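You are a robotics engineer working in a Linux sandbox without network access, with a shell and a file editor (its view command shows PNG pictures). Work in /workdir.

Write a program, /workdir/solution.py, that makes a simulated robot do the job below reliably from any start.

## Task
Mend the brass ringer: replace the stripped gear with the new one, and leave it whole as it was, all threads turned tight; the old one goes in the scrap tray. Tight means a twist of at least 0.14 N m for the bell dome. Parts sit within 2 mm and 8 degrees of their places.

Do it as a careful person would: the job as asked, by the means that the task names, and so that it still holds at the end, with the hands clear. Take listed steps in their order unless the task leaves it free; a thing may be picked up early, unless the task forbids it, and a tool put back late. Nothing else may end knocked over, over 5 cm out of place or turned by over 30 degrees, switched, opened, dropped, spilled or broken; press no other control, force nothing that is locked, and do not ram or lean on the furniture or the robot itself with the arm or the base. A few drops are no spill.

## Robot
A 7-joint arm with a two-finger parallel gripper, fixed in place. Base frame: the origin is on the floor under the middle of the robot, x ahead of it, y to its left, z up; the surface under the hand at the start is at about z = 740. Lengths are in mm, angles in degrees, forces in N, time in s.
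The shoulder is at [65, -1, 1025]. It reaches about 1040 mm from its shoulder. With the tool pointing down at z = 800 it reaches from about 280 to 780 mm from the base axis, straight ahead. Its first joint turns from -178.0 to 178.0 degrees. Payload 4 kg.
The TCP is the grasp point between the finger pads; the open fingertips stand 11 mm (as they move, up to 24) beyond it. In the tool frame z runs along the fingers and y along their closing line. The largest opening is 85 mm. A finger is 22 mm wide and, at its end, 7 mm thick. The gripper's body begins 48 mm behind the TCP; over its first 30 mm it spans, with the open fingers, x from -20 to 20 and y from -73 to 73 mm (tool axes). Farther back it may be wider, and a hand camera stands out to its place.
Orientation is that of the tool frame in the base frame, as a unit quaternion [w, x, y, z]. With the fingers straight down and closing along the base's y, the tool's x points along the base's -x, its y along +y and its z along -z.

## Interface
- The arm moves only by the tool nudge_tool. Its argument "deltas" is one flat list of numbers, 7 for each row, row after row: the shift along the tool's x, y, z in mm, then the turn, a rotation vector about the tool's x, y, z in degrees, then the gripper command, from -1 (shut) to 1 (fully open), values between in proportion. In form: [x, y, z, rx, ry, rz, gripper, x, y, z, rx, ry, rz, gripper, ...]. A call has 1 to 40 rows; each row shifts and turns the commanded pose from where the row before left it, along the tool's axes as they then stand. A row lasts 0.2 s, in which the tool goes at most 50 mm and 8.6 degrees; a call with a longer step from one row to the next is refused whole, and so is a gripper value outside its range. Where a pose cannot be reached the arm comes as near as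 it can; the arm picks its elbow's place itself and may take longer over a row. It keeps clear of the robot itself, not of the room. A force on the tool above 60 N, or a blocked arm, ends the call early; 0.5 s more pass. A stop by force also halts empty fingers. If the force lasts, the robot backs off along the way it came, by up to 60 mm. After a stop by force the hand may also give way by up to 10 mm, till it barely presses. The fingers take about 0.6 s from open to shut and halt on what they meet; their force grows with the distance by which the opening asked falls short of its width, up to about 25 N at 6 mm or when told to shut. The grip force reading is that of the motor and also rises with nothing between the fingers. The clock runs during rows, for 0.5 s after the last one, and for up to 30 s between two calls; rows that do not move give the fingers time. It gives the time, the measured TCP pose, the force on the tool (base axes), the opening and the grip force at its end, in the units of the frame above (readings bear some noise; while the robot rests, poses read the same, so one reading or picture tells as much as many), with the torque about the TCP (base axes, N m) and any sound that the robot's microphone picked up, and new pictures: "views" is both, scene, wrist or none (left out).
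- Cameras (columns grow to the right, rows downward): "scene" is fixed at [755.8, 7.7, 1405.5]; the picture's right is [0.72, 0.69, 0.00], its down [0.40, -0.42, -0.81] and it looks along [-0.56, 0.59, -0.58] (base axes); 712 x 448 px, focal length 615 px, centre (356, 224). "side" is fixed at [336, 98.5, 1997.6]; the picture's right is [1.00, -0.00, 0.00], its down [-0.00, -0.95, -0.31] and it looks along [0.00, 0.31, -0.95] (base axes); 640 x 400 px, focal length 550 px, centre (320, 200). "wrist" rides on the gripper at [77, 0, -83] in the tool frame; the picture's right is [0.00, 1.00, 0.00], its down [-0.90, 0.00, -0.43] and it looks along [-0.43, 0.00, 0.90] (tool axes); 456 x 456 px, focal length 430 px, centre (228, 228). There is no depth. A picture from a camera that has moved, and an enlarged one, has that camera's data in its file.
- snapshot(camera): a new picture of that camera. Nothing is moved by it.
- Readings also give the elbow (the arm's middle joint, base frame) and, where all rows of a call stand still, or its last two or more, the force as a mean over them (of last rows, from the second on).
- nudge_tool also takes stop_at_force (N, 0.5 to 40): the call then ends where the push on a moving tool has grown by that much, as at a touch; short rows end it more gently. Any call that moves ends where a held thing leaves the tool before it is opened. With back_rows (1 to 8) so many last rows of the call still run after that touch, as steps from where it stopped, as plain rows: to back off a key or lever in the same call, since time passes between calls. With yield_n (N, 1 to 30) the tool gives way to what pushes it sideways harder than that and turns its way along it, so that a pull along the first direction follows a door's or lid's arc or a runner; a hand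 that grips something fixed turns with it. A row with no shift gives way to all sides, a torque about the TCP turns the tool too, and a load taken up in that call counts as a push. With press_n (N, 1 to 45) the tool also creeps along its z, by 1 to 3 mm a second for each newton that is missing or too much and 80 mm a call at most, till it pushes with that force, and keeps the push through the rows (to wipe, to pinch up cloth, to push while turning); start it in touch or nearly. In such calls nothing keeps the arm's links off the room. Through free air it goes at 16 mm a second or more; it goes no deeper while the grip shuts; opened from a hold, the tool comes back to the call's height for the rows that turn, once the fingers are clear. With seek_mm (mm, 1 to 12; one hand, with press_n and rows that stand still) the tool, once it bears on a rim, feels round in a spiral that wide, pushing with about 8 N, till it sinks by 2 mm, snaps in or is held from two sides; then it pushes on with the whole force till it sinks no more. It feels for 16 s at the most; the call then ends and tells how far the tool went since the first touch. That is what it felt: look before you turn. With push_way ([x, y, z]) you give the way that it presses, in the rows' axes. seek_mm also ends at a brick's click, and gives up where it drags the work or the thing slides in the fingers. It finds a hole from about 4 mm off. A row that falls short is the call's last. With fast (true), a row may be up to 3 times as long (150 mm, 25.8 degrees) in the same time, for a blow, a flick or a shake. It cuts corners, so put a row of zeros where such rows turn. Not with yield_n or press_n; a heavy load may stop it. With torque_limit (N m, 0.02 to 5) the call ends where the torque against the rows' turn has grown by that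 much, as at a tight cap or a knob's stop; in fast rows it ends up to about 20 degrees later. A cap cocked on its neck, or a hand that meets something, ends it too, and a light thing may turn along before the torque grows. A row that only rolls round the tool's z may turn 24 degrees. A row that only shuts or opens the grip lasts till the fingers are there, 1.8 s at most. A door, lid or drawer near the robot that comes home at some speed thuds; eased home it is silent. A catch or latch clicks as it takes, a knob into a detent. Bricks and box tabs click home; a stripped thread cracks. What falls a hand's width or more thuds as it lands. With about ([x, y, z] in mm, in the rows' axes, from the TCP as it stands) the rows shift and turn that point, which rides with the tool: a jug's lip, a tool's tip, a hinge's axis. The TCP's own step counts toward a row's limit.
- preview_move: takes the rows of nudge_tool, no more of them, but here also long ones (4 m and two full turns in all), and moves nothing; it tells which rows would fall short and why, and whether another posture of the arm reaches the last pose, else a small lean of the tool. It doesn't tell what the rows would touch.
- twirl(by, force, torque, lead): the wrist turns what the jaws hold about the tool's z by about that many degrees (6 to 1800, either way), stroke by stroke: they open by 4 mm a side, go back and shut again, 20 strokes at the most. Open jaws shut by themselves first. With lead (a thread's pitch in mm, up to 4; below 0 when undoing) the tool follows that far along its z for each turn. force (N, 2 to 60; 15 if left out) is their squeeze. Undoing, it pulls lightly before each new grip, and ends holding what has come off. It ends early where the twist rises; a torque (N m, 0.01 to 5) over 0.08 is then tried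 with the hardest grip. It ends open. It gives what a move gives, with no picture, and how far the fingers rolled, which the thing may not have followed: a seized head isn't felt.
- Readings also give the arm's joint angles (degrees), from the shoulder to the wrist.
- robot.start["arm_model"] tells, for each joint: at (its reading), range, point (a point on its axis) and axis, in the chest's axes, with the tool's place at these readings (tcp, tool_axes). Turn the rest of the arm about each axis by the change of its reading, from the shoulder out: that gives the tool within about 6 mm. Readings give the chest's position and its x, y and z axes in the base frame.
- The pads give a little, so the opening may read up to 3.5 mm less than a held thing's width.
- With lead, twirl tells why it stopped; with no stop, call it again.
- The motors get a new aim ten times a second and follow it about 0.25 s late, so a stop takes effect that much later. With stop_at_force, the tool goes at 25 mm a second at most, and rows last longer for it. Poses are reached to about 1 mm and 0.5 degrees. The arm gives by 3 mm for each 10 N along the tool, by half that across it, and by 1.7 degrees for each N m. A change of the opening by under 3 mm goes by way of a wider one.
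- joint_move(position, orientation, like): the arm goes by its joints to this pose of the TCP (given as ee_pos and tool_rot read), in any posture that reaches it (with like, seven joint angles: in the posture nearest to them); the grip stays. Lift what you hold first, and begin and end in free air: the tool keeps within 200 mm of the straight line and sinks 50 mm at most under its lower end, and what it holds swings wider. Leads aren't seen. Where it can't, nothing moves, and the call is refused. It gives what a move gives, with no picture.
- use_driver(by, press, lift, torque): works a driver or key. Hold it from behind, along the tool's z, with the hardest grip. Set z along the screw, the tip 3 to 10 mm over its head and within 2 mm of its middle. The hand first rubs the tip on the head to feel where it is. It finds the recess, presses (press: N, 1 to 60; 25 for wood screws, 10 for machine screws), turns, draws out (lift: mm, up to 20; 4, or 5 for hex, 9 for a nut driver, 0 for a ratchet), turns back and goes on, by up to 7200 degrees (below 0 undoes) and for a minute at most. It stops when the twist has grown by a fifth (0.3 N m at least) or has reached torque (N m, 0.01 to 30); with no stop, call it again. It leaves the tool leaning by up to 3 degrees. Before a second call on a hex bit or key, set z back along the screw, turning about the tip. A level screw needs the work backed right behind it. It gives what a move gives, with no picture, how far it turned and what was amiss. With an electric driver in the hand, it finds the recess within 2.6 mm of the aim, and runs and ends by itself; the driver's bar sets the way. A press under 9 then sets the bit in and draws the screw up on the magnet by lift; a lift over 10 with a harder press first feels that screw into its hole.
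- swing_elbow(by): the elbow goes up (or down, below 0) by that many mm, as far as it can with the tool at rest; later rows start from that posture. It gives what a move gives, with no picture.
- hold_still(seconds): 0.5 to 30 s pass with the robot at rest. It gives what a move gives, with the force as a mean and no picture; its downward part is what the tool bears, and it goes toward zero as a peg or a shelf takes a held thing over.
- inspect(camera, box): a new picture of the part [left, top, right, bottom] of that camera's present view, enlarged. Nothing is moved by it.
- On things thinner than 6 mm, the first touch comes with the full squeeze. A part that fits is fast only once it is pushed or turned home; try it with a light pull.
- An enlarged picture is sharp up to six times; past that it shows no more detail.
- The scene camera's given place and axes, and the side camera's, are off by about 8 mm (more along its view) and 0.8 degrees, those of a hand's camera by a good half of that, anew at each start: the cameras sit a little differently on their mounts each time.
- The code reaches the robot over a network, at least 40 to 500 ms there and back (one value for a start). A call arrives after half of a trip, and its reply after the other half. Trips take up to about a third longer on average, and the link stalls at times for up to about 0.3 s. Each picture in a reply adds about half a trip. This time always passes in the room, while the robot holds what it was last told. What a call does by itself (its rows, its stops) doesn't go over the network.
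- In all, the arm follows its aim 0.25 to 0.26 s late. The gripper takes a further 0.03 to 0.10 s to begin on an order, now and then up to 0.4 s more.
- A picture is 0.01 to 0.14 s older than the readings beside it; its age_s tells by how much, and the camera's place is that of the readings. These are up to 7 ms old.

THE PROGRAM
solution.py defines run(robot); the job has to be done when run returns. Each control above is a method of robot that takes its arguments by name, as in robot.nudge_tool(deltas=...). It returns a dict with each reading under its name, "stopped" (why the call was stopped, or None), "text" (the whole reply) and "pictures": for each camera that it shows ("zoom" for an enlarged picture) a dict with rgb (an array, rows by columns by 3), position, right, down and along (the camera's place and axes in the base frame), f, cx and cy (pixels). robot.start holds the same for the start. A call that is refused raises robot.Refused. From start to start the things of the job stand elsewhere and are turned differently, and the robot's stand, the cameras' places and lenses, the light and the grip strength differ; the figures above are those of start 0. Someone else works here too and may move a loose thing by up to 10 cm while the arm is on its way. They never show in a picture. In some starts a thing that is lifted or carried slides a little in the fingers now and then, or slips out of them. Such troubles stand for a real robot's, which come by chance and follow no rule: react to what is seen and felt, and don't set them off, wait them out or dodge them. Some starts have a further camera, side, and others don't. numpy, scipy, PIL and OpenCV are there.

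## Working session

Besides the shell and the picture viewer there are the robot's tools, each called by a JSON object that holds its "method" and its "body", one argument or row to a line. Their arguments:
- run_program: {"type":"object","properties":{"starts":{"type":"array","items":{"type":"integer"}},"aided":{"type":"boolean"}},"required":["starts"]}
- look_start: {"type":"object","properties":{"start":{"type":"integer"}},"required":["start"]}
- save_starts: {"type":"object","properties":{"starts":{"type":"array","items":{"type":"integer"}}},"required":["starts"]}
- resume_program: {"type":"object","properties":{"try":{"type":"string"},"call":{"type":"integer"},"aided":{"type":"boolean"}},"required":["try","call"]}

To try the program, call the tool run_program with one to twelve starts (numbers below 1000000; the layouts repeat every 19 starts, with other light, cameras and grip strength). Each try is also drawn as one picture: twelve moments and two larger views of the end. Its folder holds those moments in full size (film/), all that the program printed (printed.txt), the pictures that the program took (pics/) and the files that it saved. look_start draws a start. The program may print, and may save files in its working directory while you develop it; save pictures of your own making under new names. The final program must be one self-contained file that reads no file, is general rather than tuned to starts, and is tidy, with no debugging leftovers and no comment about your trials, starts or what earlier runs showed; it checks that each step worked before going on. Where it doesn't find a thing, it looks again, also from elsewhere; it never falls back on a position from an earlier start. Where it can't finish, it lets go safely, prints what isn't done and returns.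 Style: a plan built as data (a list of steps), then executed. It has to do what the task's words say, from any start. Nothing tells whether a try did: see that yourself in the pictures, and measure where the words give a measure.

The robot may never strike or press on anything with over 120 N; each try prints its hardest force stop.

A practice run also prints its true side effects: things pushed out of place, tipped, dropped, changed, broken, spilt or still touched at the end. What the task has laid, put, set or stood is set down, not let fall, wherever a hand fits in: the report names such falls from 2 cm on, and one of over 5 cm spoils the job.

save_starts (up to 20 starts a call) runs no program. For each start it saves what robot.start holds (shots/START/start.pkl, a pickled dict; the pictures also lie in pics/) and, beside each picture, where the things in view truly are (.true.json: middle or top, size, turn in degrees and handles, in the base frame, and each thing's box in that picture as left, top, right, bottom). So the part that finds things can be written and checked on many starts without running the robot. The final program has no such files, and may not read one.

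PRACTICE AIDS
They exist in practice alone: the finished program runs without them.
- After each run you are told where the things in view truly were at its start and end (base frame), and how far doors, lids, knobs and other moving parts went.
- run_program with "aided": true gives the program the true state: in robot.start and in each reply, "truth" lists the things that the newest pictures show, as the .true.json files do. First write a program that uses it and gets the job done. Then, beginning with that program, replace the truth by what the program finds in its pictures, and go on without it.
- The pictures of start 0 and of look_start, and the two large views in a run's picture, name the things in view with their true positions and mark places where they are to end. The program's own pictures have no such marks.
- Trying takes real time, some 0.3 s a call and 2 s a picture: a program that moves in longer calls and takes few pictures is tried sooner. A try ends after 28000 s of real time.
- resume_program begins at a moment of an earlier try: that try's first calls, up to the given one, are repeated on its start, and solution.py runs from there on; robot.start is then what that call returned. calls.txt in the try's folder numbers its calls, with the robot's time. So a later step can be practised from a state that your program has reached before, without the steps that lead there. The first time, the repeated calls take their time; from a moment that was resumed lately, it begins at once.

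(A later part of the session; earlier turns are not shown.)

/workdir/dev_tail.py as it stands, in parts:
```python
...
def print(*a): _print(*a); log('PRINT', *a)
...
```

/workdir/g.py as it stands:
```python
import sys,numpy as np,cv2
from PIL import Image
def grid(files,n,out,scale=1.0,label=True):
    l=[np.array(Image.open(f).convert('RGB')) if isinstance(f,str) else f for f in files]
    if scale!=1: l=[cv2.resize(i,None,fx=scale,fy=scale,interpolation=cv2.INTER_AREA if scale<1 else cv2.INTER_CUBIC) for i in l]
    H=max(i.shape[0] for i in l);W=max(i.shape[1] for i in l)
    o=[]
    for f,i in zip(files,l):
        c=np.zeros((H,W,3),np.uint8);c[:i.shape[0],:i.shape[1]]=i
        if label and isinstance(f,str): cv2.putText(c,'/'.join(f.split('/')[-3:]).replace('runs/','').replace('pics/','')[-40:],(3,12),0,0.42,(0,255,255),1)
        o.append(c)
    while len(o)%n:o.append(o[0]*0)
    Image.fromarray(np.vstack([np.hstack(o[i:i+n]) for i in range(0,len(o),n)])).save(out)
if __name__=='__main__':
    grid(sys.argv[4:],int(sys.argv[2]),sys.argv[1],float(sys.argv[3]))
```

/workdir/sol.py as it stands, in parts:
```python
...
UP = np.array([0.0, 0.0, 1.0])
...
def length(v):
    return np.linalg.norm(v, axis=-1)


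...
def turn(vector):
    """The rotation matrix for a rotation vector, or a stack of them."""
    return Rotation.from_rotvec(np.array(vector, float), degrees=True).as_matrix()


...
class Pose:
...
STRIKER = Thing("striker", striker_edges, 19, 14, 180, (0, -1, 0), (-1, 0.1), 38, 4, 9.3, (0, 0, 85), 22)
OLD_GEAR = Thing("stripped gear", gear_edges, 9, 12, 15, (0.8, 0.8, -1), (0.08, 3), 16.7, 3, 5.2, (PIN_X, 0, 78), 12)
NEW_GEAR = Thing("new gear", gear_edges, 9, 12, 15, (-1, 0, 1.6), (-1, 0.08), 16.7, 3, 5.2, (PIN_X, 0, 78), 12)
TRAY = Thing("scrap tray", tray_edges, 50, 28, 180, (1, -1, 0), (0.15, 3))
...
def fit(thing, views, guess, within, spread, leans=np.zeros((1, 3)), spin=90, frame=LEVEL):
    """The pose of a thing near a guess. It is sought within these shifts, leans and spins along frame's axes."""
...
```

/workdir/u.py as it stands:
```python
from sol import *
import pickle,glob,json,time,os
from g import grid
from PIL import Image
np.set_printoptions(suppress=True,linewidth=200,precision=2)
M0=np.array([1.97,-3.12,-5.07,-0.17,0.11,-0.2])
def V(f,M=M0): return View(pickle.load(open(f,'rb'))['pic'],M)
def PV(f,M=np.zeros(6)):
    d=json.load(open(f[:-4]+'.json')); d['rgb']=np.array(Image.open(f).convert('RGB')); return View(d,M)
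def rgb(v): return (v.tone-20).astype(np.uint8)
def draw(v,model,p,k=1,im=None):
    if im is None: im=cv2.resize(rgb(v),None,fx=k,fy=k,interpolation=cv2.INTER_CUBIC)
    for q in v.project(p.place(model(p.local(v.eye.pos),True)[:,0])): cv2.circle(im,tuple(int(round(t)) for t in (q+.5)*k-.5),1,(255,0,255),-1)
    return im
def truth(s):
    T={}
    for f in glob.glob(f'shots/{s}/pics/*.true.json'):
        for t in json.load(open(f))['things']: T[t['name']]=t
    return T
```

```bash
cd /workdir && cut -c1-230 runs/021_start2/log.txt | head -230; ls runs/021_start2 runs/021_start2/pics | head -120
```

```text
===== survey the ringer 0
  #1 snapshot [('new gear', [290.0, 506.0, 746.0], 0, -176.0), ('bell dome', [280.0, 568.0, 826.0], 0, 0.0)]
  #2 snapshot [('new gear', [290.0, 506.0, 746.0], 0, -176.0), ('bell dome', [280.0, 568.0, 826.0], 0, 0.0)]
fit dome  <[588.5 452.  837. ] tilt 0.0 yaw 0.0 m 0.00> -> <[606.37 451.79 835.97] tilt 0.0 yaw 0.0 m 0.36> 0.3s
fit dome  <[263. 571. 837.] tilt 0.0 yaw 0.0 m 0.00> -> <[275.74 571.96 836.58] tilt 0.0 yaw 0.0 m 0.85> 0.2s
fit dome  <[ 74.  665.5 837. ] tilt 0.0 yaw 0.0 m 0.00> -> <[ 93.73 668.32 837.03] tilt 0.0 yaw 0.0 m 0.28> 0.2s
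fit dome  <[203.5 690.  837. ] tilt 0.0 yaw 0.0 m 0.00> -> <[227.67 710.48 836.37] tilt 0.0 yaw 0.0 m 0.40> 0.2s
fit dome  <[294.5 658.5 837. ] tilt 0.0 yaw 0.0 m 0.00> -> <[319.21 668.59 836.86] tilt 0.0 yaw -0.0 m 0.36> 0.2s
  #3 4.1 nudge 8  [317.5, 332.2, 1057.4] F [-0.2, -1.4, 0.6] Tz 0.01 gap 85.2 j7 127.5  
  #4 5.9 nudge 6  [292.6, 535.9, 1059.1] F [1.4, 0.6, -0.2] Tz 0.04 gap 85.2 j7 135.3  
  #5 inspect [('new gear', [290.0, 506.0, 746.0], 0, -176.0), ('bell dome', [280.0, 568.0, 826.0], 0, 0.0)]
  #6 7.8 nudge 3  [259.4, 607.7, 1059.3] F [-0.4, -0.1, -0.2] Tz -0.01 gap 85.2 j7 131.7  
  #7 inspect [('new gear', [290.0, 506.0, 746.0], 0, -176.0), ('bell dome', [280.0, 568.0, 826.0], 0, 0.0)]
fit dome  <[275.74 571.96 837.  ] tilt 0.0 yaw 0.0 m 0.85> -> <[280.9  564.21 846.21] tilt 0.0 yaw -0.0 m 0.91> 0.7s
  #8 10.1 nudge 2  [280.0, 563.4, 1000.5] F [-0.4, 0.4, 0.9] Tz 0.0 gap 85.2 j7 132.2  
  #9 snapshot [('new gear', [290.0, 506.0, 746.0], 0, -176.0), ('bell dome', [280.0, 568.0, 826.0], 0, 0.0)]
  #10 13.4 nudge 12  [281.4, 565.1, 1000.5] F [0.2, -0.3, -0.5] Tz -0.02 gap 85.2 j7 48.4  
  #11 snapshot [('new gear', [290.0, 506.0, 746.0], 0, -176.0), ('bell dome', [280.0, 568.0, 826.0], 0, 0.0)]
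  #12 16.7 nudge 12  [280.5, 564.7, 1000.7] F [0.1, 0.3, -0.5] Tz 0.0 gap 85.2 j7 -33.7  
  #13 snapshot [('new gear', [290.0, 506.0, 746.0], 0, -176.0), ('bell dome', [280.0, 568.0, 826.0], 0, 0.0)]
  #14 19.9 nudge 12  [280.6, 564.5, 999.8] F [0.6, -0.1, 0.1] Tz -0.01 gap 85.2 j7 -117.9  
  #15 snapshot [('new gear', [290.0, 506.0, 746.0], 0, -176.0), ('bell dome', [280.0, 568.0, 826.0], 0, 0.0)]
  #16 22.7 nudge 9  [281.1, 563.7, 908.9] F [0.7, 0.4, -1.4] Tz -0.01 gap 85.2 j7 -83.6  
  #17 snapshot [('new gear', [290.0, 506.0, 746.0], 0, -176.0), ('bell dome', [280.0, 568.0, 826.0], 0, 0.0)]
  #18 28.2 nudge 23  [280.4, 563.2, 911.1] F [0.0, 0.5, -1.4] Tz 0.0 gap 85.2 j7 76.3  
  #19 snapshot [('new gear', [290.0, 506.0, 746.0], 0, -176.0), ('bell dome', [280.0, 568.0, 826.0], 0, 0.0)]
calibrate -> (array([ 1.81, -3.22,  9.45, -0.2 ,  0.33,  0.19]), np.float64(742.1175664293957)) 1.0s
fit dome  <[280.9  564.21 839.12] tilt 0.0 yaw 0.0 m 0.00> -> <[280.85 568.26 837.75] tilt 0.0 yaw 0.0 m 0.80> 1.0s
ringer <[280.85 568.26 742.12] tilt 0.0 yaw 0.4 m 0.43> table 742.1175664293957 offset [1.17 0.17 0.35] mount [np.float64(1.805), np.float64(-3.219), np.float64(9.452), np.float64(-0.199), np.float64(0.33), np.float64(0.186)]
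===== find the scrap tray and the new gear 19
  #20 34.0 nudge 8  [269.9, 567.1, 940.4] F [0.1, -0.8, -0.8] Tz -0.02 gap 85.2 j7 76.5  
  #21 34.8 nudge 1  [267.0, 567.6, 951.6] F [0.1, -1.1, 0.0] Tz -0.01 gap 85.2 j7 76.8  
  #22 40.1 nudge 23  [420.8, 545.1, 951.2] F [0.2, 0.9, -0.1] Tz 0.04 gap 85.2 j7 -48.5  
  #23 inspect [('new gear', [290.0, 506.0, 746.0], 0, -176.0), ('bell dome', [280.0, 568.0, 826.0], 0, 0.0)]
  #24 41.5 nudge 3  [422.1, 462.7, 951.1] F [-0.4, -0.1, 1.2] Tz 0.0 gap 85.2 j7 -39.7  
  #25 inspect [('new gear', [290.0, 506.0, 746.0], 0, -176.0), ('bell dome', [280.0, 568.0, 826.0], 0, 0.0)]
fit scrap tray  <[423.35 504.51 770.12] tilt 0.0 yaw 0.0 m 0.00> -> <[427.36 498.67 767.12] tilt 1.7 yaw 83.7 m 0.92> 0.4s
measure  scrap tray -> <[427.36 498.67 767.12] tilt 1.7 yaw 83.7 m 0.92> 
  #26 45.1 nudge 6  [277.4, 620.5, 886.6] F [0.2, 0.6, 0.6] Tz 0.01 gap 85.2 j7 -59.9  
  #27 inspect [('new gear', [290.0, 506.0, 746.0], 0, -176.0), ('bell dome', [280.0, 568.0, 826.0], 0, 0.0)]
  #28 46.7 nudge 3  [273.5, 537.2, 887.0] F [-0.4, -0.2, 0.2] Tz -0.01 gap 85.2 j7 -54.1  
  #29 inspect [('new gear', [290.0, 506.0, 746.0], 0, -176.0), ('bell dome', [280.0, 568.0, 826.0], 0, 0.0)]
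fit new gear  <[276.6  578.64 754.12] tilt 0.0 yaw 0.0 m 0.00> -> <[272.44 581.57 752.28] tilt 1.4 yaw -6.7 m 0.01> 0.5s
fit new gear  <[276.6  578.64 754.12] tilt 0.0 yaw 0.0 m 0.00> -> <[271.45 579.96 754.29] tilt 47.6 yaw 4.2 m 0.04> 0.9s
measure  new gear -> None 
  #30 49.4 nudge 2  [273.1, 603.9, 888.0] F [0.4, 0.4, -0.1] Tz 0.0 gap 85.2 j7 -59.6  
  #31 inspect [('new gear', [290.0, 506.0, 746.0], 0, -176.0), ('bell dome', [280.0, 568.0, 826.0], 0, 0.0)]
  #32 50.8 nudge 2  [271.2, 525.2, 886.7] F [-0.3, 0.5, 0.8] Tz -0.03 gap 85.2 j7 -53.1  
  #33 inspect [('new gear', [290.0, 506.0, 746.0], 0, -176.0), ('bell dome', [280.0, 568.0, 826.0], 0, 0.0)]
fit new gear  <[273.23 565.14 754.12] tilt 0.0 yaw 0.0 m 0.00> -> <[275.13 560.34 756.39] tilt 2.0 yaw -3.5 m 0.02> 0.5s
fit new gear  <[273.23 565.14 754.12] tilt 0.0 yaw 0.0 m 0.00> -> <[270.79 566.36 756.27] tilt 47.6 yaw 7.3 m 0.03> 0.9s
measure  new gear -> None 
  #34 54.7 nudge 8  [271.8, 527.0, 915.5] F [-1.1, 0.7, 0.1] Tz 0.02 gap 85.2 j7 -54.1  
  #35 56.4 nudge 5  [272.5, 527.4, 1001.5] F [-0.1, -0.3, 0.7] Tz -0.02 gap 85.2 j7 -56.5  
  #36 57.7 nudge 3  [318.8, 606.8, 1001.7] F [0.3, 0.3, -0.2] Tz 0.03 gap 85.2 j7 -60.9  
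  #37 snapshot [('new gear', [290.0, 506.0, 746.0], 0, -176.0), ('bell dome', [280.0, 568.0, 826.0], 0, 0.0)]
  #38 59.3 nudge 2  [320.4, 528.4, 1002.8] F [-0.3, 0.4, 0.3] Tz -0.02 gap 85.2 j7 -52.1  
  #39 snapshot [('new gear', [290.0, 506.0, 746.0], 0, -176.0), ('bell dome', [280.0, 568.0, 826.0], 0, 0.0)]
  #40 63.0 nudge 10  [330.7, 512.2, 886.8] F [-0.2, 0.0, -0.4] Tz 0.0 gap 85.2 j7 -118.9  
  #41 inspect [('new gear', [290.0, 506.0, 746.0], 0, -176.0), ('bell dome', [280.0, 568.0, 826.0], 0, 0.0)]
  #42 64.5 nudge 3  [253.4, 495.0, 887.2] F [-0.1, -0.1, -1.1] Tz -0.02 gap 85.2 j7 -122.0  
  #43 inspect [('new gear', [290.0, 506.0, 746.0], 0, -176.0), ('bell dome', [280.0, 568.0, 826.0], 0, 0.0)]
fit new gear  <[293.48 504.39 754.12] tilt 0.0 yaw 0.0 m 0.00> -> <[290.56 506.52 750.55] tilt 1.0 yaw -2.6 m 0.23> 0.4s
fit new gear  <[293.48 504.39 754.12] tilt 0.0 yaw 0.0 m 0.00> -> <[290.46 506.64 750.5 ] tilt 6.3 yaw -2.9 m 0.50> 0.8s
measure  new gear -> <[290.46 506.64 750.5 ] tilt 6.3 yaw -2.9 m 0.50> 
ringer <[280.85 568.26 742.12] tilt 0.0 yaw 0.4 m 0.43> table 742.1175664293957 offset [1.17 0.17 0.35] mount [np.float64(1.805), np.float64(-3.219), np.float64(9.452), np.float64(-0.199), np.float64(0.33), np.float64(0.186)]
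===== unscrew the dome 43
  #44 67.2 nudge 2  [253.9, 495.2, 886.7] F [-0.1, -0.4, 0.2] Tz 0.02 gap 71.9 j7 -121.9  
  #45 68.3 nudge 2  [281.4, 567.1, 886.9] F [1.2, -0.2, -0.2] Tz -0.04 gap 71.9 j7 -129.0  
  #46 69.3 nudge 2  [278.6, 569.4, 856.9] F [0.7, 0.2, 0.1] Tz 0.03 gap 71.9 j7 -128.2  
  #47 70.8 nudge 4 {'stop_at_force': 6} [278.5, 568.2, 839.1] F [0.0, -0.3, 0.5] Tz -0.03 gap 71.9 j7 -128.4  
  #48 71.6 nudge 1  [280.0, 567.9, 838.7] F [0.8, -0.2, -0.3] Tz 0.03 gap 71.9 j7 -128.3  
  #49 73.4 nudge 2  [280.0, 568.0, 838.4] F [-0.1, -0.6, 0.5] Tz 0.09 gap 55.0 j7 -127.8  
  #50 81.9 nudge 30 {'torque_limit': 0.8, 'yield_n': 3} [279.9, 568.1, 839.0] F [0.7, -0.5, 3.1] Tz -0.01 gap 54.9 j7 133.3  
  #51 83.7 nudge 10 {'stop_at_force': 6, 'yield_n': 2} [279.9, 568.1, 839.0] F [0.2, 0.7, 0.0] Tz 0.02 gap 54.9 j7 133.2  stopped in row 6: the force on the tool changed by as much as was asked; the commanded pos
  #52 85.0 nudge 2  [279.9, 568.1, 839.1] F [-0.3, 0.5, 0.6] Tz 0.0 gap 71.5 j7 133.2  
  #53 93.2 nudge 38  [279.6, 568.2, 839.7] F [0.6, -0.3, 0.1] Tz 0.03 gap 71.5 j7 -130.5  
  #54 95.0 nudge 2  [280.1, 567.8, 839.4] F [0.8, -0.2, 0.2] Tz -0.02 gap 56.1 j7 -130.4  
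  #55 103.5 nudge 30 {'torque_limit': 0.8, 'yield_n': 3} [279.9, 567.9, 840.0] F [-0.3, -1.4, 3.4] Tz -0.02 gap 56.1 j7 131.5  
  #56 105.3 nudge 10 {'stop_at_force': 6, 'yield_n': 2} [279.9, 567.9, 840.0] F [-0.2, 0.0, 0.2] Tz 0.06 gap 56.1 j7 131.3  stopped in row 6: the force on the tool changed by as much as was asked; the commanded pos
  #57 106.5 nudge 2  [279.9, 568.0, 840.1] F [-0.1, 0.5, -0.1] Tz 0.02 gap 72.1 j7 131.3  
  #58 114.8 nudge 38  [279.7, 568.0, 840.6] F [0.4, -0.2, -0.1] Tz 0.02 gap 72.1 j7 -132.4  
  #59 116.6 nudge 2  [279.8, 567.7, 840.8] F [-0.9, 0.4, -0.8] Tz 0.0 gap 55.6 j7 -132.3  
  #60 125.0 nudge 30 {'torque_limit': 0.8, 'yield_n': 3} [279.6, 567.8, 841.4] F [-0.7, -0.5, 2.5] Tz -0.04 gap 55.6 j7 129.9  
  #61 126.9 nudge 10 {'stop_at_force': 6, 'yield_n': 2} [279.6, 567.8, 841.4] F [0.3, -0.5, -1.1] Tz 0.06 gap 55.6 j7 130.0  stopped in row 7: the force on the tool changed by as much as was asked; the commanded pos
  #62 128.1 nudge 2  [279.6, 567.8, 841.6] F [0.0, -0.2, -1.0] Tz -0.02 gap 72.0 j7 129.9  
  #63 136.4 nudge 38  [279.1, 568.4, 841.0] F [-0.1, 0.6, 0.2] Tz -0.03 gap 71.7 j7 -133.6  
  #64 138.2 nudge 2  [279.8, 568.6, 841.3] F [-0.3, 0.6, -0.9] Tz 0.0 gap 54.7 j7 -133.6  
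  #65 146.6 nudge 30 {'torque_limit': 0.8, 'yield_n': 3} [280.1, 568.1, 841.9] F [0.9, 1.4, -0.4] Tz -0.04 gap 54.7 j7 128.9  
  #66 148.5 nudge 10 {'stop_at_force': 6, 'yield_n': 2} [280.3, 568.2, 841.9] F [-0.8, 0.2, 0.4] Tz 0.03 gap 54.7 j7 129.3  stopped in row 7: the force on the tool changed by as much as was asked; the commanded pos
  #67 149.8 nudge 2  [280.3, 568.2, 842.0] F [-0.7, 0.8, 0.4] Tz 0.02 gap 71.3 j7 129.3  
  #68 158.1 nudge 38  [280.9, 568.6, 843.1] F [-0.4, -0.1, -0.3] Tz 0.0 gap 71.3 j7 -134.8  
  #69 158.9 nudge 1  [279.6, 567.8, 840.0] F [-0.6, 0.3, 0.8] Tz 0.0 gap 71.3 j7 -134.6  
  #70 160.7 nudge 2  [280.1, 567.9, 841.2] F [3.2, -0.3, 2.4] Tz 0.02 gap 56.2 j7 -134.7  
  #71 169.2 nudge 30 {'torque_limit': 0.8, 'yield_n': 3} [279.6, 568.2, 841.7] F [-0.4, 0.1, 2.6] Tz 0.04 gap 56.2 j7 128.3  
  #72 171.8 nudge 10 {'stop_at_force': 6, 'yield_n': 2} [279.9, 567.7, 847.9] F [-0.5, 0.4, -0.2] Tz 0.01 gap 56.2 j7 128.3  
  #73 174.1 nudge 8  [280.2, 568.2, 878.8] F [0.3, -0.4, -0.2] Tz 0.02 gap 56.2 j7 129.4  
  #74 174.9 nudge 1  [280.1, 568.0, 886.9] F [0.2, -0.3, 0.2] Tz -0.01 gap 56.2 j7 129.6  
ringer <[280.85 568.26 742.12] tilt 0.0 yaw 0.4 m 0.43> table 742.1175664293957 offset [1.17 0.17 0.35] mount [np.float64(1.805), np.float64(-3.219), np.float64(9.452), np.float64(-0.199), np.float64(0.33), np.float64(0.186)]
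===== set the dome aside 74
free_spot  dome -> [163.85 524.26 742.12] 
  #75 182.0 nudge 30  [163.0, 523.6, 886.1] F [0.1, 1.2, 0.0] Tz 0.01 gap 56.2 j7 -86.4  
  #76 183.6 nudge 5  [162.6, 523.8, 799.9] F [0.2, -0.8, -0.3] Tz 0.01 gap 56.2 j7 -85.9  
  #77 185.1 nudge 4 {'stop_at_force': 6} [162.8, 524.8, 781.3] F [0.1, 0.5, -0.6] Tz 0.02 gap 56.2 j7 -86.0  
  #78 188.7 nudge 16 {'stop_at_force': 3} [163.7, 524.1, 764.9] F [0.9, -0.4, -0.1] Tz -0.01 gap 56.2 j7 -85.7  stopped in row 15: the force on the tool changed by as much as was asked; the commanded po
  #79 190.0 nudge 2  [163.7, 524.1, 764.9] F [-0.6, -0.6, 0.2] Tz -0.02 gap 68.3 j7 -85.7  
  #80 192.2 nudge 8  [164.3, 524.7, 794.7] F [-0.1, 0.6, -0.6] Tz 0.01 gap 68.3 j7 -86.0  
  #81 193.9 nudge 5  [163.9, 524.3, 886.6] F [0.2, -0.7, 0.1] Tz -0.02 gap 68.3 j7 -87.4  
ringer <[280.85 568.26 742.12] tilt 0.0 yaw 0.4 m 0.43> table 742.1175664293957 offset [1.17 0.17 0.35] mount [np.float64(1.805), np.float64(-3.219), np.float64(9.452), np.float64(-0.199), np.float64(0.33), np.float64(0.186)]
===== set the striker aside 81
  #82 196.2 nudge 8  [163.1, 524.6, 916.7] F [-0.7, 0.1, 0.8] Tz -0.04 gap 68.3 j7 -87.9  
  #83 197.6 nudge 4  [279.0, 608.2, 918.2] F [-0.5, 1.4, -0.9] Tz 0.02 gap 68.3 j7 -66.5  
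  #84 inspect [('new gear', [290.0, 506.0, 746.0], 0, -176.0), ('bell striker', [280.0, 568.0, 818.0], 0, 0.0), ('bell dome', [164.0, 524.0, 752.0], 0, -176.0), ('stripped gear', [296.0, 568.0, 812.0], 0, 0.0)]
  #85 199.1 nudge 3  [278.3, 527.5, 915.6] F [0.6, 0.0, 0.8] Tz -0.01 gap 68.3 j7 -63.5  
  #86 inspect [('new gear', [290.0, 506.0, 746.0], 0, -176.0), ('bell striker', [280.0, 568.0, 818.0], 0, 0.0), ('bell dome', [164.0, 524.0, 752.0], 0, -176.0), ('stripped gear', [296.0, 568.0, 812.0], 0, 0.0)]
fit striker  <[280.85 568.26 827.12] tilt 0.0 yaw 0.4 m 0.00> -> <[280.04 568.05 823.91] tilt 2.1 yaw 0.5 m 0.62> 1.9s
measure  striker -> <[280.04 568.05 823.91] tilt 2.1 yaw 0.5 m 0.62> 
choose_grasp  striker -> <[280.19 568.03 837.42] tilt 0.0 yaw 0.5 m 0.00> 
  #87 203.0 nudge 2  [277.9, 527.9, 915.8] F [1.1, -0.8, 0.5] Tz -0.02 gap 49.8 j7 -63.7  
  #88 204.1 nudge 2  [280.7, 567.8, 886.4] F [0.3, 0.1, -1.0] Tz -0.03 gap 49.8 j7 -64.9  
  #89 204.9 nudge 1  [279.7, 567.4, 885.5] F [0.5, -0.3, 0.2] Tz -0.01 gap 49.8 j7 -64.6  
  #90 206.6 nudge 5 {'stop_at_force': 6} [278.1, 568.2, 863.7] F [0.8, 0.3, -0.6] Tz 0.01 gap 49.8 j7 -65.0  
  #91 inspect [('new gear', [290.0, 506.0, 746.0], 0, -176.0), ('bell striker', [280.0, 568.0, 818.0], 0, 0.0), ('bell dome', [164.0, 524.0, 752.0], 0, -176.0), ('stripped gear', [296.0, 568.0, 812.0], 0, 0.0)]
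fit striker  <[280.04 568.05 823.91] tilt 2.1 yaw 0.5 m 0.62> -> <[280.08 568.03 823.91] tilt 2.1 yaw -0.1 m 0.63> 0.2s
  #92 207.8 nudge 1  [279.9, 567.8, 865.1] F [0.2, 0.0, -0.4] Tz -0.02 gap 49.8 j7 -64.8  
  #93 210.5 nudge 10 {'stop_at_force': 4} [278.4, 567.9, 837.4] F [0.0, 0.1, 0.9] Tz 0.02 gap 49.8 j7 -64.8  
  #94 211.8 nudge 2  [278.4, 568.0, 837.5] F [0.1, -0.6, 0.6] Tz 0.03 gap 38.1 j7 -64.8  
  #95 214.0 nudge 8  [279.6, 569.3, 866.8] F [-0.2, 0.7, 0.3] Tz -0.02 gap 38.1 j7 -65.0  
  #96 215.0 nudge 1  [279.3, 568.5, 886.4] F [-0.2, 0.5, 0.7] Tz 0.0 gap 38.1 j7 -65.1  
free_spot  striker -> [228.85 464.26 742.12] 
  #97 217.1 nudge 5  [228.3, 463.3, 887.3] F [-0.6, -0.3, 0.0] Tz 0.0 gap 38.1 j7 -65.5  
  #98 218.8 nudge 5  [227.1, 464.0, 806.5] F [0.7, 0.2, -0.2] Tz 0.0 gap 38.1 j7 -64.8  
  #99 220.4 nudge 5 {'stop_at_force': 6} [226.5, 464.4, 784.9] F [0.2, 0.1, 0.2] Tz 0.01 gap 38.1 j7 -65.1  
  #100 224.1 nudge 15 {'stop_at_force': 3} [225.9, 464.0, 766.9] F [-0.7, 1.3, 0.4] Tz 0.03 gap 38.1 j7 -65.0  stopped in row 15: the force on the tool changed by as much as was asked; the commanded po
  #101 225.4 nudge 2  [225.9, 464.1, 766.8] F [0.1, -0.1, -0.1] Tz 0.0 gap 50.2 j7 -65.0  
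  #102 227.6 nudge 8  [225.9, 463.3, 797.8] F [0.2, 0.4, 0.0] Tz -0.02 gap 50.2 j7 -65.3  
  #103 229.3 nudge 5  [226.6, 465.9, 885.7] F [-0.4, 0.2, -0.5] Tz -0.02 gap 50.2 j7 -66.3  
ringer <[280.85 568.26 742.12] tilt 0.0 yaw 0.4 m 0.43> table 742.1175664293957 offset [1.17 0.17 0.35] mount [np.float64(1.805), np.float64(-3.219), np.float64(9.452), np.float64(-0.199), np.float64(0.33), np.float64(0.186)]
===== put the stripped gear in the scrap tray 103
  #104 231.3 nudge 7  [225.6, 464.7, 910.7] F [0.0, 0.8, 0.3] Tz -0.01 gap 50.2 j7 -66.6  
  #105 232.8 nudge 4  [295.3, 607.0, 907.7] F [-0.4, 0.5, 0.2] Tz 0.01 gap 49.6 j7 -65.7  
  #106 inspect [('new gear', [290.0, 506.0, 746.0], 0, -176.0), ('bell dome', [164.0, 524.0, 752.0], 0, -176.0), ('stripped gear', [296.0, 568.0, 812.0], 0, 0.0)]
  #107 234.3 nudge 2  [295.4, 528.7, 911.6] F [-0.4, 0.1, 0.6] Tz -0.02 gap 50.0 j7 -62.2  
  #108 inspect [('new gear', [290.0, 506.0, 746.0], 0, -176.0), ('bell dome', [164.0, 524.0, 752.0], 0, -176.0), ('stripped gear', [296.0, 568.0, 812.0], 0, 0.0)]
fit stripped gear  <[296.35 568.36 820.12] tilt 0.0 yaw 0.4 m 0.00> -> <[296.47 568.12 817.93] tilt 0.1 yaw -7.3 m 0.79> 0.5s
measure  stripped gear -> <[296.47 568.12 817.93] tilt 0.1 yaw -7.3 m 0.79> 
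choose_grasp  stripped gear -> <[301.88 562.77 835.84] tilt 20.0 yaw 135.4 m 0.00> 
  #109 236.8 nudge 2  [295.6, 529.0, 911.0] F [-0.5, 0.6, 0.1] Tz -0.01 gap 28.8 j7 -62.5  
  #110 239.3 nudge 9  [314.0, 549.1, 886.5] F [-1.2, -0.7, 0.8] Tz 0.02 gap 28.8 j7 -86.3  
  #111 240.1 nudge 1  [312.1, 551.6, 880.7] F [-0.3, 0.0, 0.1] Tz 0.01 gap 28.8 j7 -85.8  
  #112 241.6 nudge 4 {'stop_at_force': 6} [306.9, 555.8, 862.1] F [0.3, -0.3, 0.5] Tz 0.01 gap 28.8 j7 -84.8  
  #113 inspect [('new gear', [290.0, 506.0, 746.0], 0, -176.0), ('bell dome', [164.0, 524.0, 752.0], 0, -176.0), ('stripped gear', [296.0, 568.0, 812.0], 0, 0.0)]
fit stripped gear  <[296.47 568.12 817.93] tilt 0.1 yaw -7.3 m 0.79> -> <[295.67 568.9  817.93] tilt 0.1 yaw -6.9 m 0.75> 0.2s
  #114 244.7 nudge 10 {'stop_at_force': 4} [300.7, 563.0, 835.0] F [-0.2, 0.2, -0.3] Tz 0.01 gap 28.8 j7 -84.2  
  #115 246.0 nudge 2  [298.9, 560.9, 835.7] F [-4.0, -4.5, 2.8] Tz 0.27 gap 20.6 j7 -83.9  
  #116 247.7 nudge 2  [298.8, 560.9, 835.8] F [0.1, 0.8, -0.4] Tz 0.01 gap 29.0 j7 -84.3  
PRINT put the stripped gear in the scrap tray: the fingers closed on 29 mm, not on the stripped gear
  #117 249.9 nudge 8  [308.2, 555.5, 863.3] F [0.1, -0.1, 0.2] Tz 0.01 gap 29.0 j7 -84.9  
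  #118 251.2 nudge 3  [318.7, 543.3, 908.1] F [-0.8, -1.0, 0.9] Tz -0.01 gap 29.0 j7 -85.9  
  #119 253.7 nudge 9  [295.6, 608.9, 907.3] F [0.4, 0.1, 0.2] Tz 0.01 gap 29.0 j7 -65.7  
  #120 inspect [('new gear', [290.0, 506.0, 746.0], 0, -176.0), ('bell dome', [164.0, 524.0, 752.0], 0, -176.0), ('stripped gear', [295.0, 568.0, 812.0], 0, -1.0)]
  #121 255.1 nudge 3  [293.6, 528.6, 907.5] F [-0.2, -0.3, 0.0] Tz -0.07 gap 29.0 j7 -62.8  
  #122 inspect [('new gear', [290.0, 506.0, 746.0], 0, -176.0), ('bell dome', [164.0, 524.0, 752.0], 0, -176.0), ('stripped gear', [295.0, 568.0, 812.0], 0, -1.0)]
fit stripped gear  <[296.47 568.12 817.93] tilt 0.0 yaw -7.3 m 0.00> -> <[295.78 567.97 818.04] tilt 0.4 yaw -8.0 m 0.80> 0.5s
measure  stripped gear -> <[295.78 567.97 818.04] tilt 0.4 yaw -8.0 m 0.80> 
choose_grasp  stripped gear -> <[298.54 565.27 836.95] tilt 10.0 yaw 135.4 m 0.00> 
  #123 257.5 nudge 2  [293.9, 529.4, 907.1] F [-0.6, 0.3, 0.3] Tz 0.01 gap 29.0 j7 -62.8  
  #124 259.5 nudge 7  [304.6, 558.2, 887.4] F [-0.1, -1.4, 0.0] Tz 0.01 gap 29.0 j7 -95.6  
  #125 260.4 nudge 1  [303.8, 558.2, 882.4] F [-0.5, 0.4, -0.8] Tz -0.02 gap 29.0 j7 -95.9  
  #126 261.8 nudge 4 {'stop_at_force': 6} [300.0, 562.1, 864.5] F [0.1, 0.7, -0.2] Tz -0.02 gap 29.0 j7 -94.9  
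  #127 inspect [('new gear', [290.0, 506.0, 746.0], 0, -176.0), ('bell dome', [164.0, 524.0, 752.0], 0, -176.0), ('stripped gear', [295.0, 568.0, 812.0], 0, -1.0)]
fit stripped gear  <[295.78 567.97 818.04] tilt 0.4 yaw -8.0 m 0.80> -> <[295.96 568.35 818.04] tilt 0.4 yaw -8.1 m 0.80> 0.2s
  #128 263.2 nudge 1  [300.7, 561.1, 863.8] F [0.3, 0.4, -0.5] Tz 0.01 gap 29.0 j7 -94.8  
  #129 264.0 nudge 1  [301.7, 561.8, 864.9] F [-0.1, 0.3, 1.3] Tz -0.02 gap 29.0 j7 -94.8  
  #130 266.7 nudge 10 {'stop_at_force': 4} [298.2, 565.8, 836.1] F [0.6, -0.1, -0.7] Tz 0.03 gap 29.0 j7 -94.4  
  #131 272.6 nudge 2  [296.1, 563.7, 837.0] F [-3.0, -5.0, 2.0] Tz 0.25 gap 20.8 j7 -94.0  
  #132 274.2 nudge 2  [296.1, 563.7, 837.1] F [-0.7, -0.8, 0.6] Tz 0.01 gap 28.5 j7 -94.1  
PRINT put the stripped gear in the scrap tray: the fingers closed on 28 mm, not on the stripped gear
  #133 276.7 nudge 8  [301.8, 562.5, 865.7] F [0.4, 0.6, 0.2] Tz 0.0 gap 28.5 j7 -95.2  
  #134 277.9 nudge 3  [307.5, 556.9, 907.0] F [0.4, -0.2, 0.9] Tz -0.01 gap 28.5 j7 -95.9  
  #135 280.0 nudge 7  [293.1, 607.1, 906.9] F [0.4, -0.5, -0.7] Tz 0.01 gap 28.5 j7 -66.3  
  #136 inspect [('new gear', [290.0, 506.0, 746.0], 0, -176.0), ('bell dome', [164.0, 524.0, 752.0], 0, -176.0), ('stripped gear', [295.0, 568.0, 812.0], 0, 1.0)]
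  #137 281.8 nudge 3  [294.0, 527.8, 908.4] F [0.5, -0.5, 0.5] Tz 0.01 gap 28.5 j7 -62.2  
  #138 inspect [('new gear', [290.0, 506.0, 746.0], 0, -176.0), ('bell dome', [164.0, 524.0, 752.0], 0, -176.0), ('stripped gear', [295.0, 568.0, 812.0], 0, 1.0)]
fit stripped gear  <[295.78 567.97 818.04] tilt 0.0 yaw -8.0 m 0.00> -> <[295.56 568.04 817.34] tilt 0.3 yaw -6.5 m 0.79> 0.5s
measure  stripped gear -> <[295.56 568.04 817.34] tilt 0.3 yaw -6.5 m 0.79> 
choose_grasp  stripped gear -> <[298.31 565.34 836.26] tilt 10.0 yaw 135.4 m 0.00> 
  #139 284.1 nudge 2  [294.1, 528.0, 908.1] F [0.0, 0.0, -0.8] Tz -0.01 gap 28.5 j7 -62.2  
  #140 286.3 nudge 7  [304.5, 560.0, 886.9] F [0.0, 0.1, 0.7] Tz 0.01 gap 28.5 j7 -96.1  
  #141 287.1 nudge 1  [302.4, 558.4, 883.0] F [-0.6, -0.4, -0.6] Tz 0.0 gap 28.5 j7 -95.5  
  #142 288.6 nudge 4 {'stop_at_force': 6} [301.9, 562.8, 864.4] F [0.1, 0.3, 0.1] Tz -0.02 gap 28.5 j7 -95.3  
  #143 inspect [('new gear', [290.0, 506.0, 746.0], 0, -176.0), ('bell dome', [164.0, 524.0, 752.0], 0, -176.0), ('stripped gear', [295.0, 568.0, 812.0], 0, 1.0)]
fit stripped gear  <[295.56 568.04 817.34] tilt 0.3 yaw -6.5 m 0.79> -> <[295.56 568.74 817.35] tilt 0.3 yaw -6.5 m 0.79> 0.2s
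  #144 289.9 nudge 1  [300.8, 562.1, 864.5] F [0.0, 1.3, 0.3] Tz -0.05 gap 28.5 j7 -95.3  
  #145 292.6 nudge 10 {'stop_at_force': 4} [296.9, 566.0, 834.8] F [-0.1, -0.3, -0.2] Tz -0.01 gap 28.5 j7 -94.8  
  #146 293.8 nudge 2  [295.1, 564.8, 835.5] F [-2.5, -2.6, -0.6] Tz 0.27 gap 21.6 j7 -94.4  
  #147 295.1 nudge 2  [297.1, 565.8, 835.3] F [0.3, 0.1, -0.1] Tz -0.03 gap 28.4 j7 -94.4  
PRINT put the stripped gear in the scrap tray: the fingers closed on 28 mm, not on the stripped gear
  #148 297.4 nudge 8  [300.7, 562.2, 865.2] F [-0.5, 0.0, 0.4] Tz -0.03 gap 28.4 j7 -94.9  
  #149 298.6 nudge 3  [306.7, 556.7, 906.5] F [0.4, 0.5, -1.1] Tz 0.02 gap 28.4 j7 -95.7  
  #150 300.7 nudge 7  [292.6, 607.9, 907.5] F [-0.9, 0.0, 0.6] Tz 0.04 gap 28.4 j7 -66.4  
  #151 inspect [('new gear', [290.0, 506.0, 746.0], 0, -176.0), ('bell dome', [164.0, 524.0, 752.0], 0, -176.0), ('stripped gear', [295.0, 568.0, 812.0], 0, 1.0)]
  #152 302.3 nudge 3  [295.2, 526.2, 906.2] F [0.5, -0.3, -0.5] Tz 0.02 gap 28.4 j7 -62.3  
  #153 inspect [('new gear', [290.0, 506.0, 746.0], 0, -176.0), ('bell dome', [164.0, 524.0, 752.0], 0, -176.0), ('stripped gear', [295.0, 568.0, 812.0], 0, 1.0)]
fit stripped gear  <[295.56 568.04 817.34] tilt 0.0 yaw -6.5 m 0.00> -> <[295.32 567.98 816.24] tilt 1.3 yaw -6.5 m 0.09> 0.4s
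fit stripped gear  <[295.56 568.04 817.34] tilt 0.0 yaw -6.5 m 0.00> -> <[295.74 567.83 816.67] tilt 13.0 yaw -6.2 m 0.26> 0.8s
measure  stripped gear -> None 
  #154 306.1 nudge 8  [295.1, 527.3, 936.3] F [-0.5, 0.2, -0.6] Tz 0.02 gap 28.4 j7 -62.6  
  #155 307.6 nudge 4  [296.0, 527.7, 1001.5] F [-0.3, -0.1, 0.6] Tz -0.01 gap 28.4 j7 -63.0  
  #156 309.1 nudge 3  [335.0, 609.1, 1004.5] F [-0.9, -0.6, 1.0] Tz 0.0 gap 28.4 j7 -64.4  
  #157 snapshot [('new gear', [290.0, 506.0, 746.0], 0, -176.0), ('bell striker', [227.0, 464.0, 747.0], 0, 0.0), ('bell dome', [164.0, 524.0, 752.0], 0, -176.0), ('stripped gear', [295.0, 568.0, 812.0], 0, 1.0)]
  #158 310.8 nudge 3  [336.0, 527.9, 1001.0] F [-0.3, 0.0, -0.3] Tz 0.0 gap 28.4 j7 -58.5  
  #159 snapshot [('new gear', [290.0, 506.0, 746.0], 0, -176.0), ('bell striker', [227.0, 464.0, 747.0], 0, 0.0), ('bell dome', [164.0, 524.0, 752.0], 0, -176.0), ('stripped gear', [295.0, 568.0, 812.0], 0, 1.0)]
  #160 313.5 nudge 6  [172.5, 552.4, 884.6] F [1.6, 0.5, 0.1] Tz -0.01 gap 28.4 j7 -74.6  
  #161 inspect [('new gear', [290.0, 506.0, 746.0], 0, -176.0), ('bell striker', [227.0, 464.0, 747.0], 0, 0.0), ('bell dome', [164.0, 524.0, 752.0], 0, -176.0), ('stripped gear', [295.0, 568.0, 812.0], 0, 1.0)]
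  #162 314.8 nudge 2  [173.0, 472.4, 888.4] F [0.4, -0.8, -0.5] Tz 0.01 gap 28.4 j7 -72.4  
  #163 inspect [('new gear', [290.0, 506.0, 746.0], 0, -176.0), ('bell striker', [227.0, 464.0, 747.0], 0, 0.0), ('bell dome', [164.0, 524.0, 752.0], 0, -176.0), ('stripped gear', [295.0, 568.0, 812.0], 0, 1.0)]
fit stripped gear  <[173.1  513.39 754.12] tilt 0.0 yaw 0.0 m 0.00> -> <[172.82 519.6  749.14] tilt 0.5 yaw -2.0 m 0.06> 0.4s
fit stripped gear  <[173.1  513.39 754.12] tilt 0.0 yaw 0.0 m 0.00> -> <[171.71 519.99 749.  ] tilt 46.8 yaw 2.0 m 0.12> 0.8s
measure  stripped gear -> None 
  #164 317.7 nudge 4  [258.1, 596.2, 886.2] F [-0.2, 0.7, -0.3] Tz -0.03 gap 28.4 j7 -67.9  
  #165 inspect [('new gear', [290.0, 506.0, 746.0], 0, -176.0), ('bell striker', [227.0, 464.0, 747.0], 0, 0.0), ('bell dome', [164.0, 524.0, 752.0], 0, -176.0), ('stripped gear', [295.0, 568.0, 812.0], 0, 1.0)]
  #166 319.3 nudge 3  [260.9, 512.9, 886.5] F [-0.2, 1.7, -0.3] Tz -0.01 gap 28.4 j7 -64.8  
  #167 inspect [('new gear', [290.0, 506.0, 746.0], 0, -176.0), ('bell striker', [227.0, 464.0, 747.0], 0, 0.0), ('bell dome', [164.0, 524.0, 752.0], 0, -176.0), ('stripped gear', [295.0, 568.0, 812.0], 0, 1.0)]
fit stripped gear  <[261.98 553.89 754.12] tilt 0.0 yaw 0.0 m 0.00> -> <[257.92 558.74 754.05] tilt 0.5 yaw -5.7 m 0.05> 0.4s
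fit stripped gear  <[261.98 553.89 754.12] tilt 0.0 yaw 0.0 m 0.00> -> <[255.92 558.99 752.31] tilt 45.3 yaw 2.2 m 0.06> 0.9s
measure  stripped gear -> None 
  #168 322.6 nudge 6  [262.3, 512.3, 908.9] F [-0.7, 0.4, -0.5] Tz -0.02 gap 28.4 j7 -64.8  
  #169 324.0 nudge 3  [294.9, 608.4, 908.2] F [-0.3, -0.7, 0.5] Tz -0.01 gap 28.4 j7 -66.2  
  #170 inspect [('new gear', [290.0, 506.0, 746.0], 0, -176.0), ('bell striker', [227.0, 464.0, 747.0], 0, 0.0), ('bell dome', [164.0, 524.0, 752.0], 0, -176.0), ('stripped gear', [295.0, 568.0, 812.0], 0, 1.0)]
runs/021_start2:
calls.txt
film
film.png
log.txt
pics
printed.txt
solution.py
state.pkl

runs/021_start2/pics:
000_scene.json
000_scene.png
000_side.json
000_side.png
000_wrist.json
000_wrist.png
001_scene.json
001_scene.png
002_side.json
002_side.png
006_zoom.json
006_zoom.png
008_zoom.json
008_zoom.png
010_wrist.json
010_wrist.png
013_wrist.json
013_wrist.png
015_wrist.json
015_wrist.png
018_wrist.json
018_wrist.png
020_wrist.json
020_wrist.png
023_wrist.json
023_wrist.png
029_zoom.json
029_zoom.png
031_zoom.json
031_zoom.png
034_zoom.json
034_zoom.png
036_zoom.json
036_zoom.png
038_zoom.json
038_zoom.png
041_zoom.json
041_zoom.png
046_wrist.json
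046_wrist.png
048_wrist.json
048_wrist.png
051_zoom.json
051_zoom.png
053_zoom.json
053_zoom.png
107_zoom.json
107_zoom.png
109_zoom.json
109_zoom.png
115_zoom.json
115_zoom.png
132_zoom.json
132_zoom.png
134_zoom.json
134_zoom.png
140_zoom.json
140_zoom.png
148_zoom.json
148_zoom.png
150_zoom.json
150_zoom.png
155_zoom.json
155_zoom.png
165_zoom.json
165_zoom.png
167_zoom.json
167_zoom.png
173_zoom.json
173_zoom.png
181_zoom.json
181_zoom.png
184_zoom.json
184_zoom.png
188_wrist.json
188_wrist.png
190_wrist.json
190_wrist.png
192_zoom.json
192_zoom.png
194_zoom.json
194_zoom.png
196_zoom.json
196_zoom.png
199_zoom.json
199_zoom.png
202_zoom.json
202_zoom.png
204_zoom.json
204_zoom.png
208_wrist.json
208_wrist.png
211_wrist.json
211_wrist.png
213_zoom.json
213_zoom.png
215_zoom.json
215_zoom.png
220_zoom.json
220_zoom.png
230_zoom.json
230_zoom.png
232_zoom.json
232_zoom.png
238_zoom.json
238_zoom.png
246_zoom.json
246_zoom.png
248_zoom.json
```

View /workdir/start0/pics/000_scene.png

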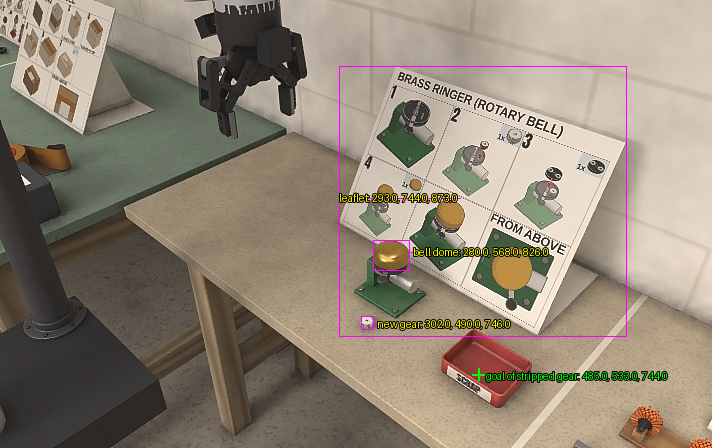

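```bash
cd /workdir && cat > t30.py <<'EOF'
from u import *
print(sorted({truth(s)['new gear']['centre'][2] if 'new gear' in truth(s) else -1 for s in range(19)}), sorted({truth(s)['bell dome']['centre'][2] for s in range(19)}))
R='runs/021_start2/pics/'
M=np.array([1.805,-3.219,9.452,-0.199,0.33,0.186])
def one(thing,n,pos,yaw=0):
    v=PV(R+f'{n:03d}_zoom.png',M)
    p=fit(thing,[v],Pose(np.array(pos,float),turn(UP*yaw)),(3,3,0),(5,5,5,10,10,10))
    print(thing.name,n,p.pos,'tilt %.1f m %.2f'%(p.tilt,p.match), 'dist %.0f'%length(p.pos-v.eye.pos), v.size)
for n in (51,53): one(NEW_GEAR,n,(290.5,506.5,752))
for n in (107,109,115): one(STRIKER,n,(280,568,825))
for n in (132,134,140,148,150,155,165,167,173,181,184): one(OLD_GEAR,n,(295.6,568,818))
for n in (29,31): one(TRAY,n,(427,499,768),84)
EOF
python3 t30.py; ls runs/018_start0; sed -n 1,12p runs/021_start2/calls.txt
```

```text
[746.0, 747.0] [826.0]
new gear 51 [290.97 506.01 752.12] tilt 0.0 m 0.98 dist 226 [456 456]
new gear 53 [290.25 506.21 752.45] tilt 0.0 m 0.98 dist 226 [456 456]
striker 107 [280.26 567.97 823.62] tilt 0.1 m 0.92 dist 188 [456 456]
striker 109 [279.75 568.15 824.1 ] tilt 1.1 m 0.91 dist 187 [456 456]
striker 115 [280.8  567.99 825.17] tilt 0.1 m 0.87 dist 134 [456 456]
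stripped gear 132 [296.51 568.19 818.25] tilt 0.3 m 0.81 dist 184 [456 456]
stripped gear 134 [296.42 568.17 817.75] tilt 0.2 m 0.79 dist 188 [456 456]
stripped gear 140 [296.04 568.53 818.33] tilt 0.1 m 0.76 dist 143 [456 456]
stripped gear 148 [295.77 567.93 817.91] tilt 0.2 m 0.83 dist 184 [456 456]
stripped gear 150 [295.83 567.91 818.29] tilt 0.1 m 0.80 dist 184 [456 456]
stripped gear 155 [296.03 568.28 818.16] tilt 0.1 m 0.80 dist 142 [456 456]
stripped gear 165 [296.17 568.31 818.48] tilt 0.3 m 0.82 dist 182 [456 456]
stripped gear 167 [295.91 567.81 818.24] tilt 0.2 m 0.80 dist 185 [456 456]
stripped gear 173 [296.1  568.21 818.19] tilt 0.1 m 0.81 dist 143 [456 456]
stripped gear 181 [296.64 568.36 817.94] tilt 0.4 m 0.81 dist 183 [456 456]
stripped gear 184 [296.21 567.47 818.14] tilt 0.1 m 0.80 dist 184 [456 456]
scrap tray 29 [427.09 498.62 765.53] tilt 0.4 m 0.97 dist 273 [456 456]
scrap tray 31 [427.15 498.8  767.7 ] tilt 2.3 m 0.97 dist 269 [456 456]
calls.txt
film
film.png
log.txt
p01_survey0.pkl
p02_survey1.pkl
p03_survey2.pkl
p04_survey3.pkl
p05_survey4.pkl
p06_survey5.pkl
p07_dome.pkl
p08_lost.pkl
p09_lost.pkl
p10_over_dome.pkl
p11_near_dome.pkl
p12_hand_dome.pkl
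p13_put_dome.pkl
p14_open.pkl
p15_over_iker.pkl
p16_near_iker.pkl
p17_hand_iker.pkl
p18_put_iker.pkl
p19_over_gear.pkl
p20_near_gear.pkl
p21_tray.pkl
p22_hand_gear.pkl
p23_put_gear.pkl
p24_over_gear.pkl
p25_near_gear.pkl
p26_fit_gear.pkl
p27_fitted_gear.pkl
p28_over_iker.pkl
p29_near_iker.pkl
p30_over_iker.pkl
p31_near_iker.pkl
p32_fit_iker.pkl
p33_fitted_iker.pkl
p34_over_dome.pkl
p35_near_dome.pkl
p36_fit_dome.pkl
p37_fitted_dome.pkl
pics
printed.txt
solution.py
1 0.1 s snapshot
2 0.3 s snapshot
3 4.1 s nudge_tool
4 5.9 s nudge_tool
5 6.1 s inspect
6 7.8 s nudge_tool
7 8.0 s inspect
8 10.1 s nudge_tool
9 10.2 s snapshot
10 13.4 s nudge_tool
11 13.5 s snapshot
12 16.7 s nudge_tool
```

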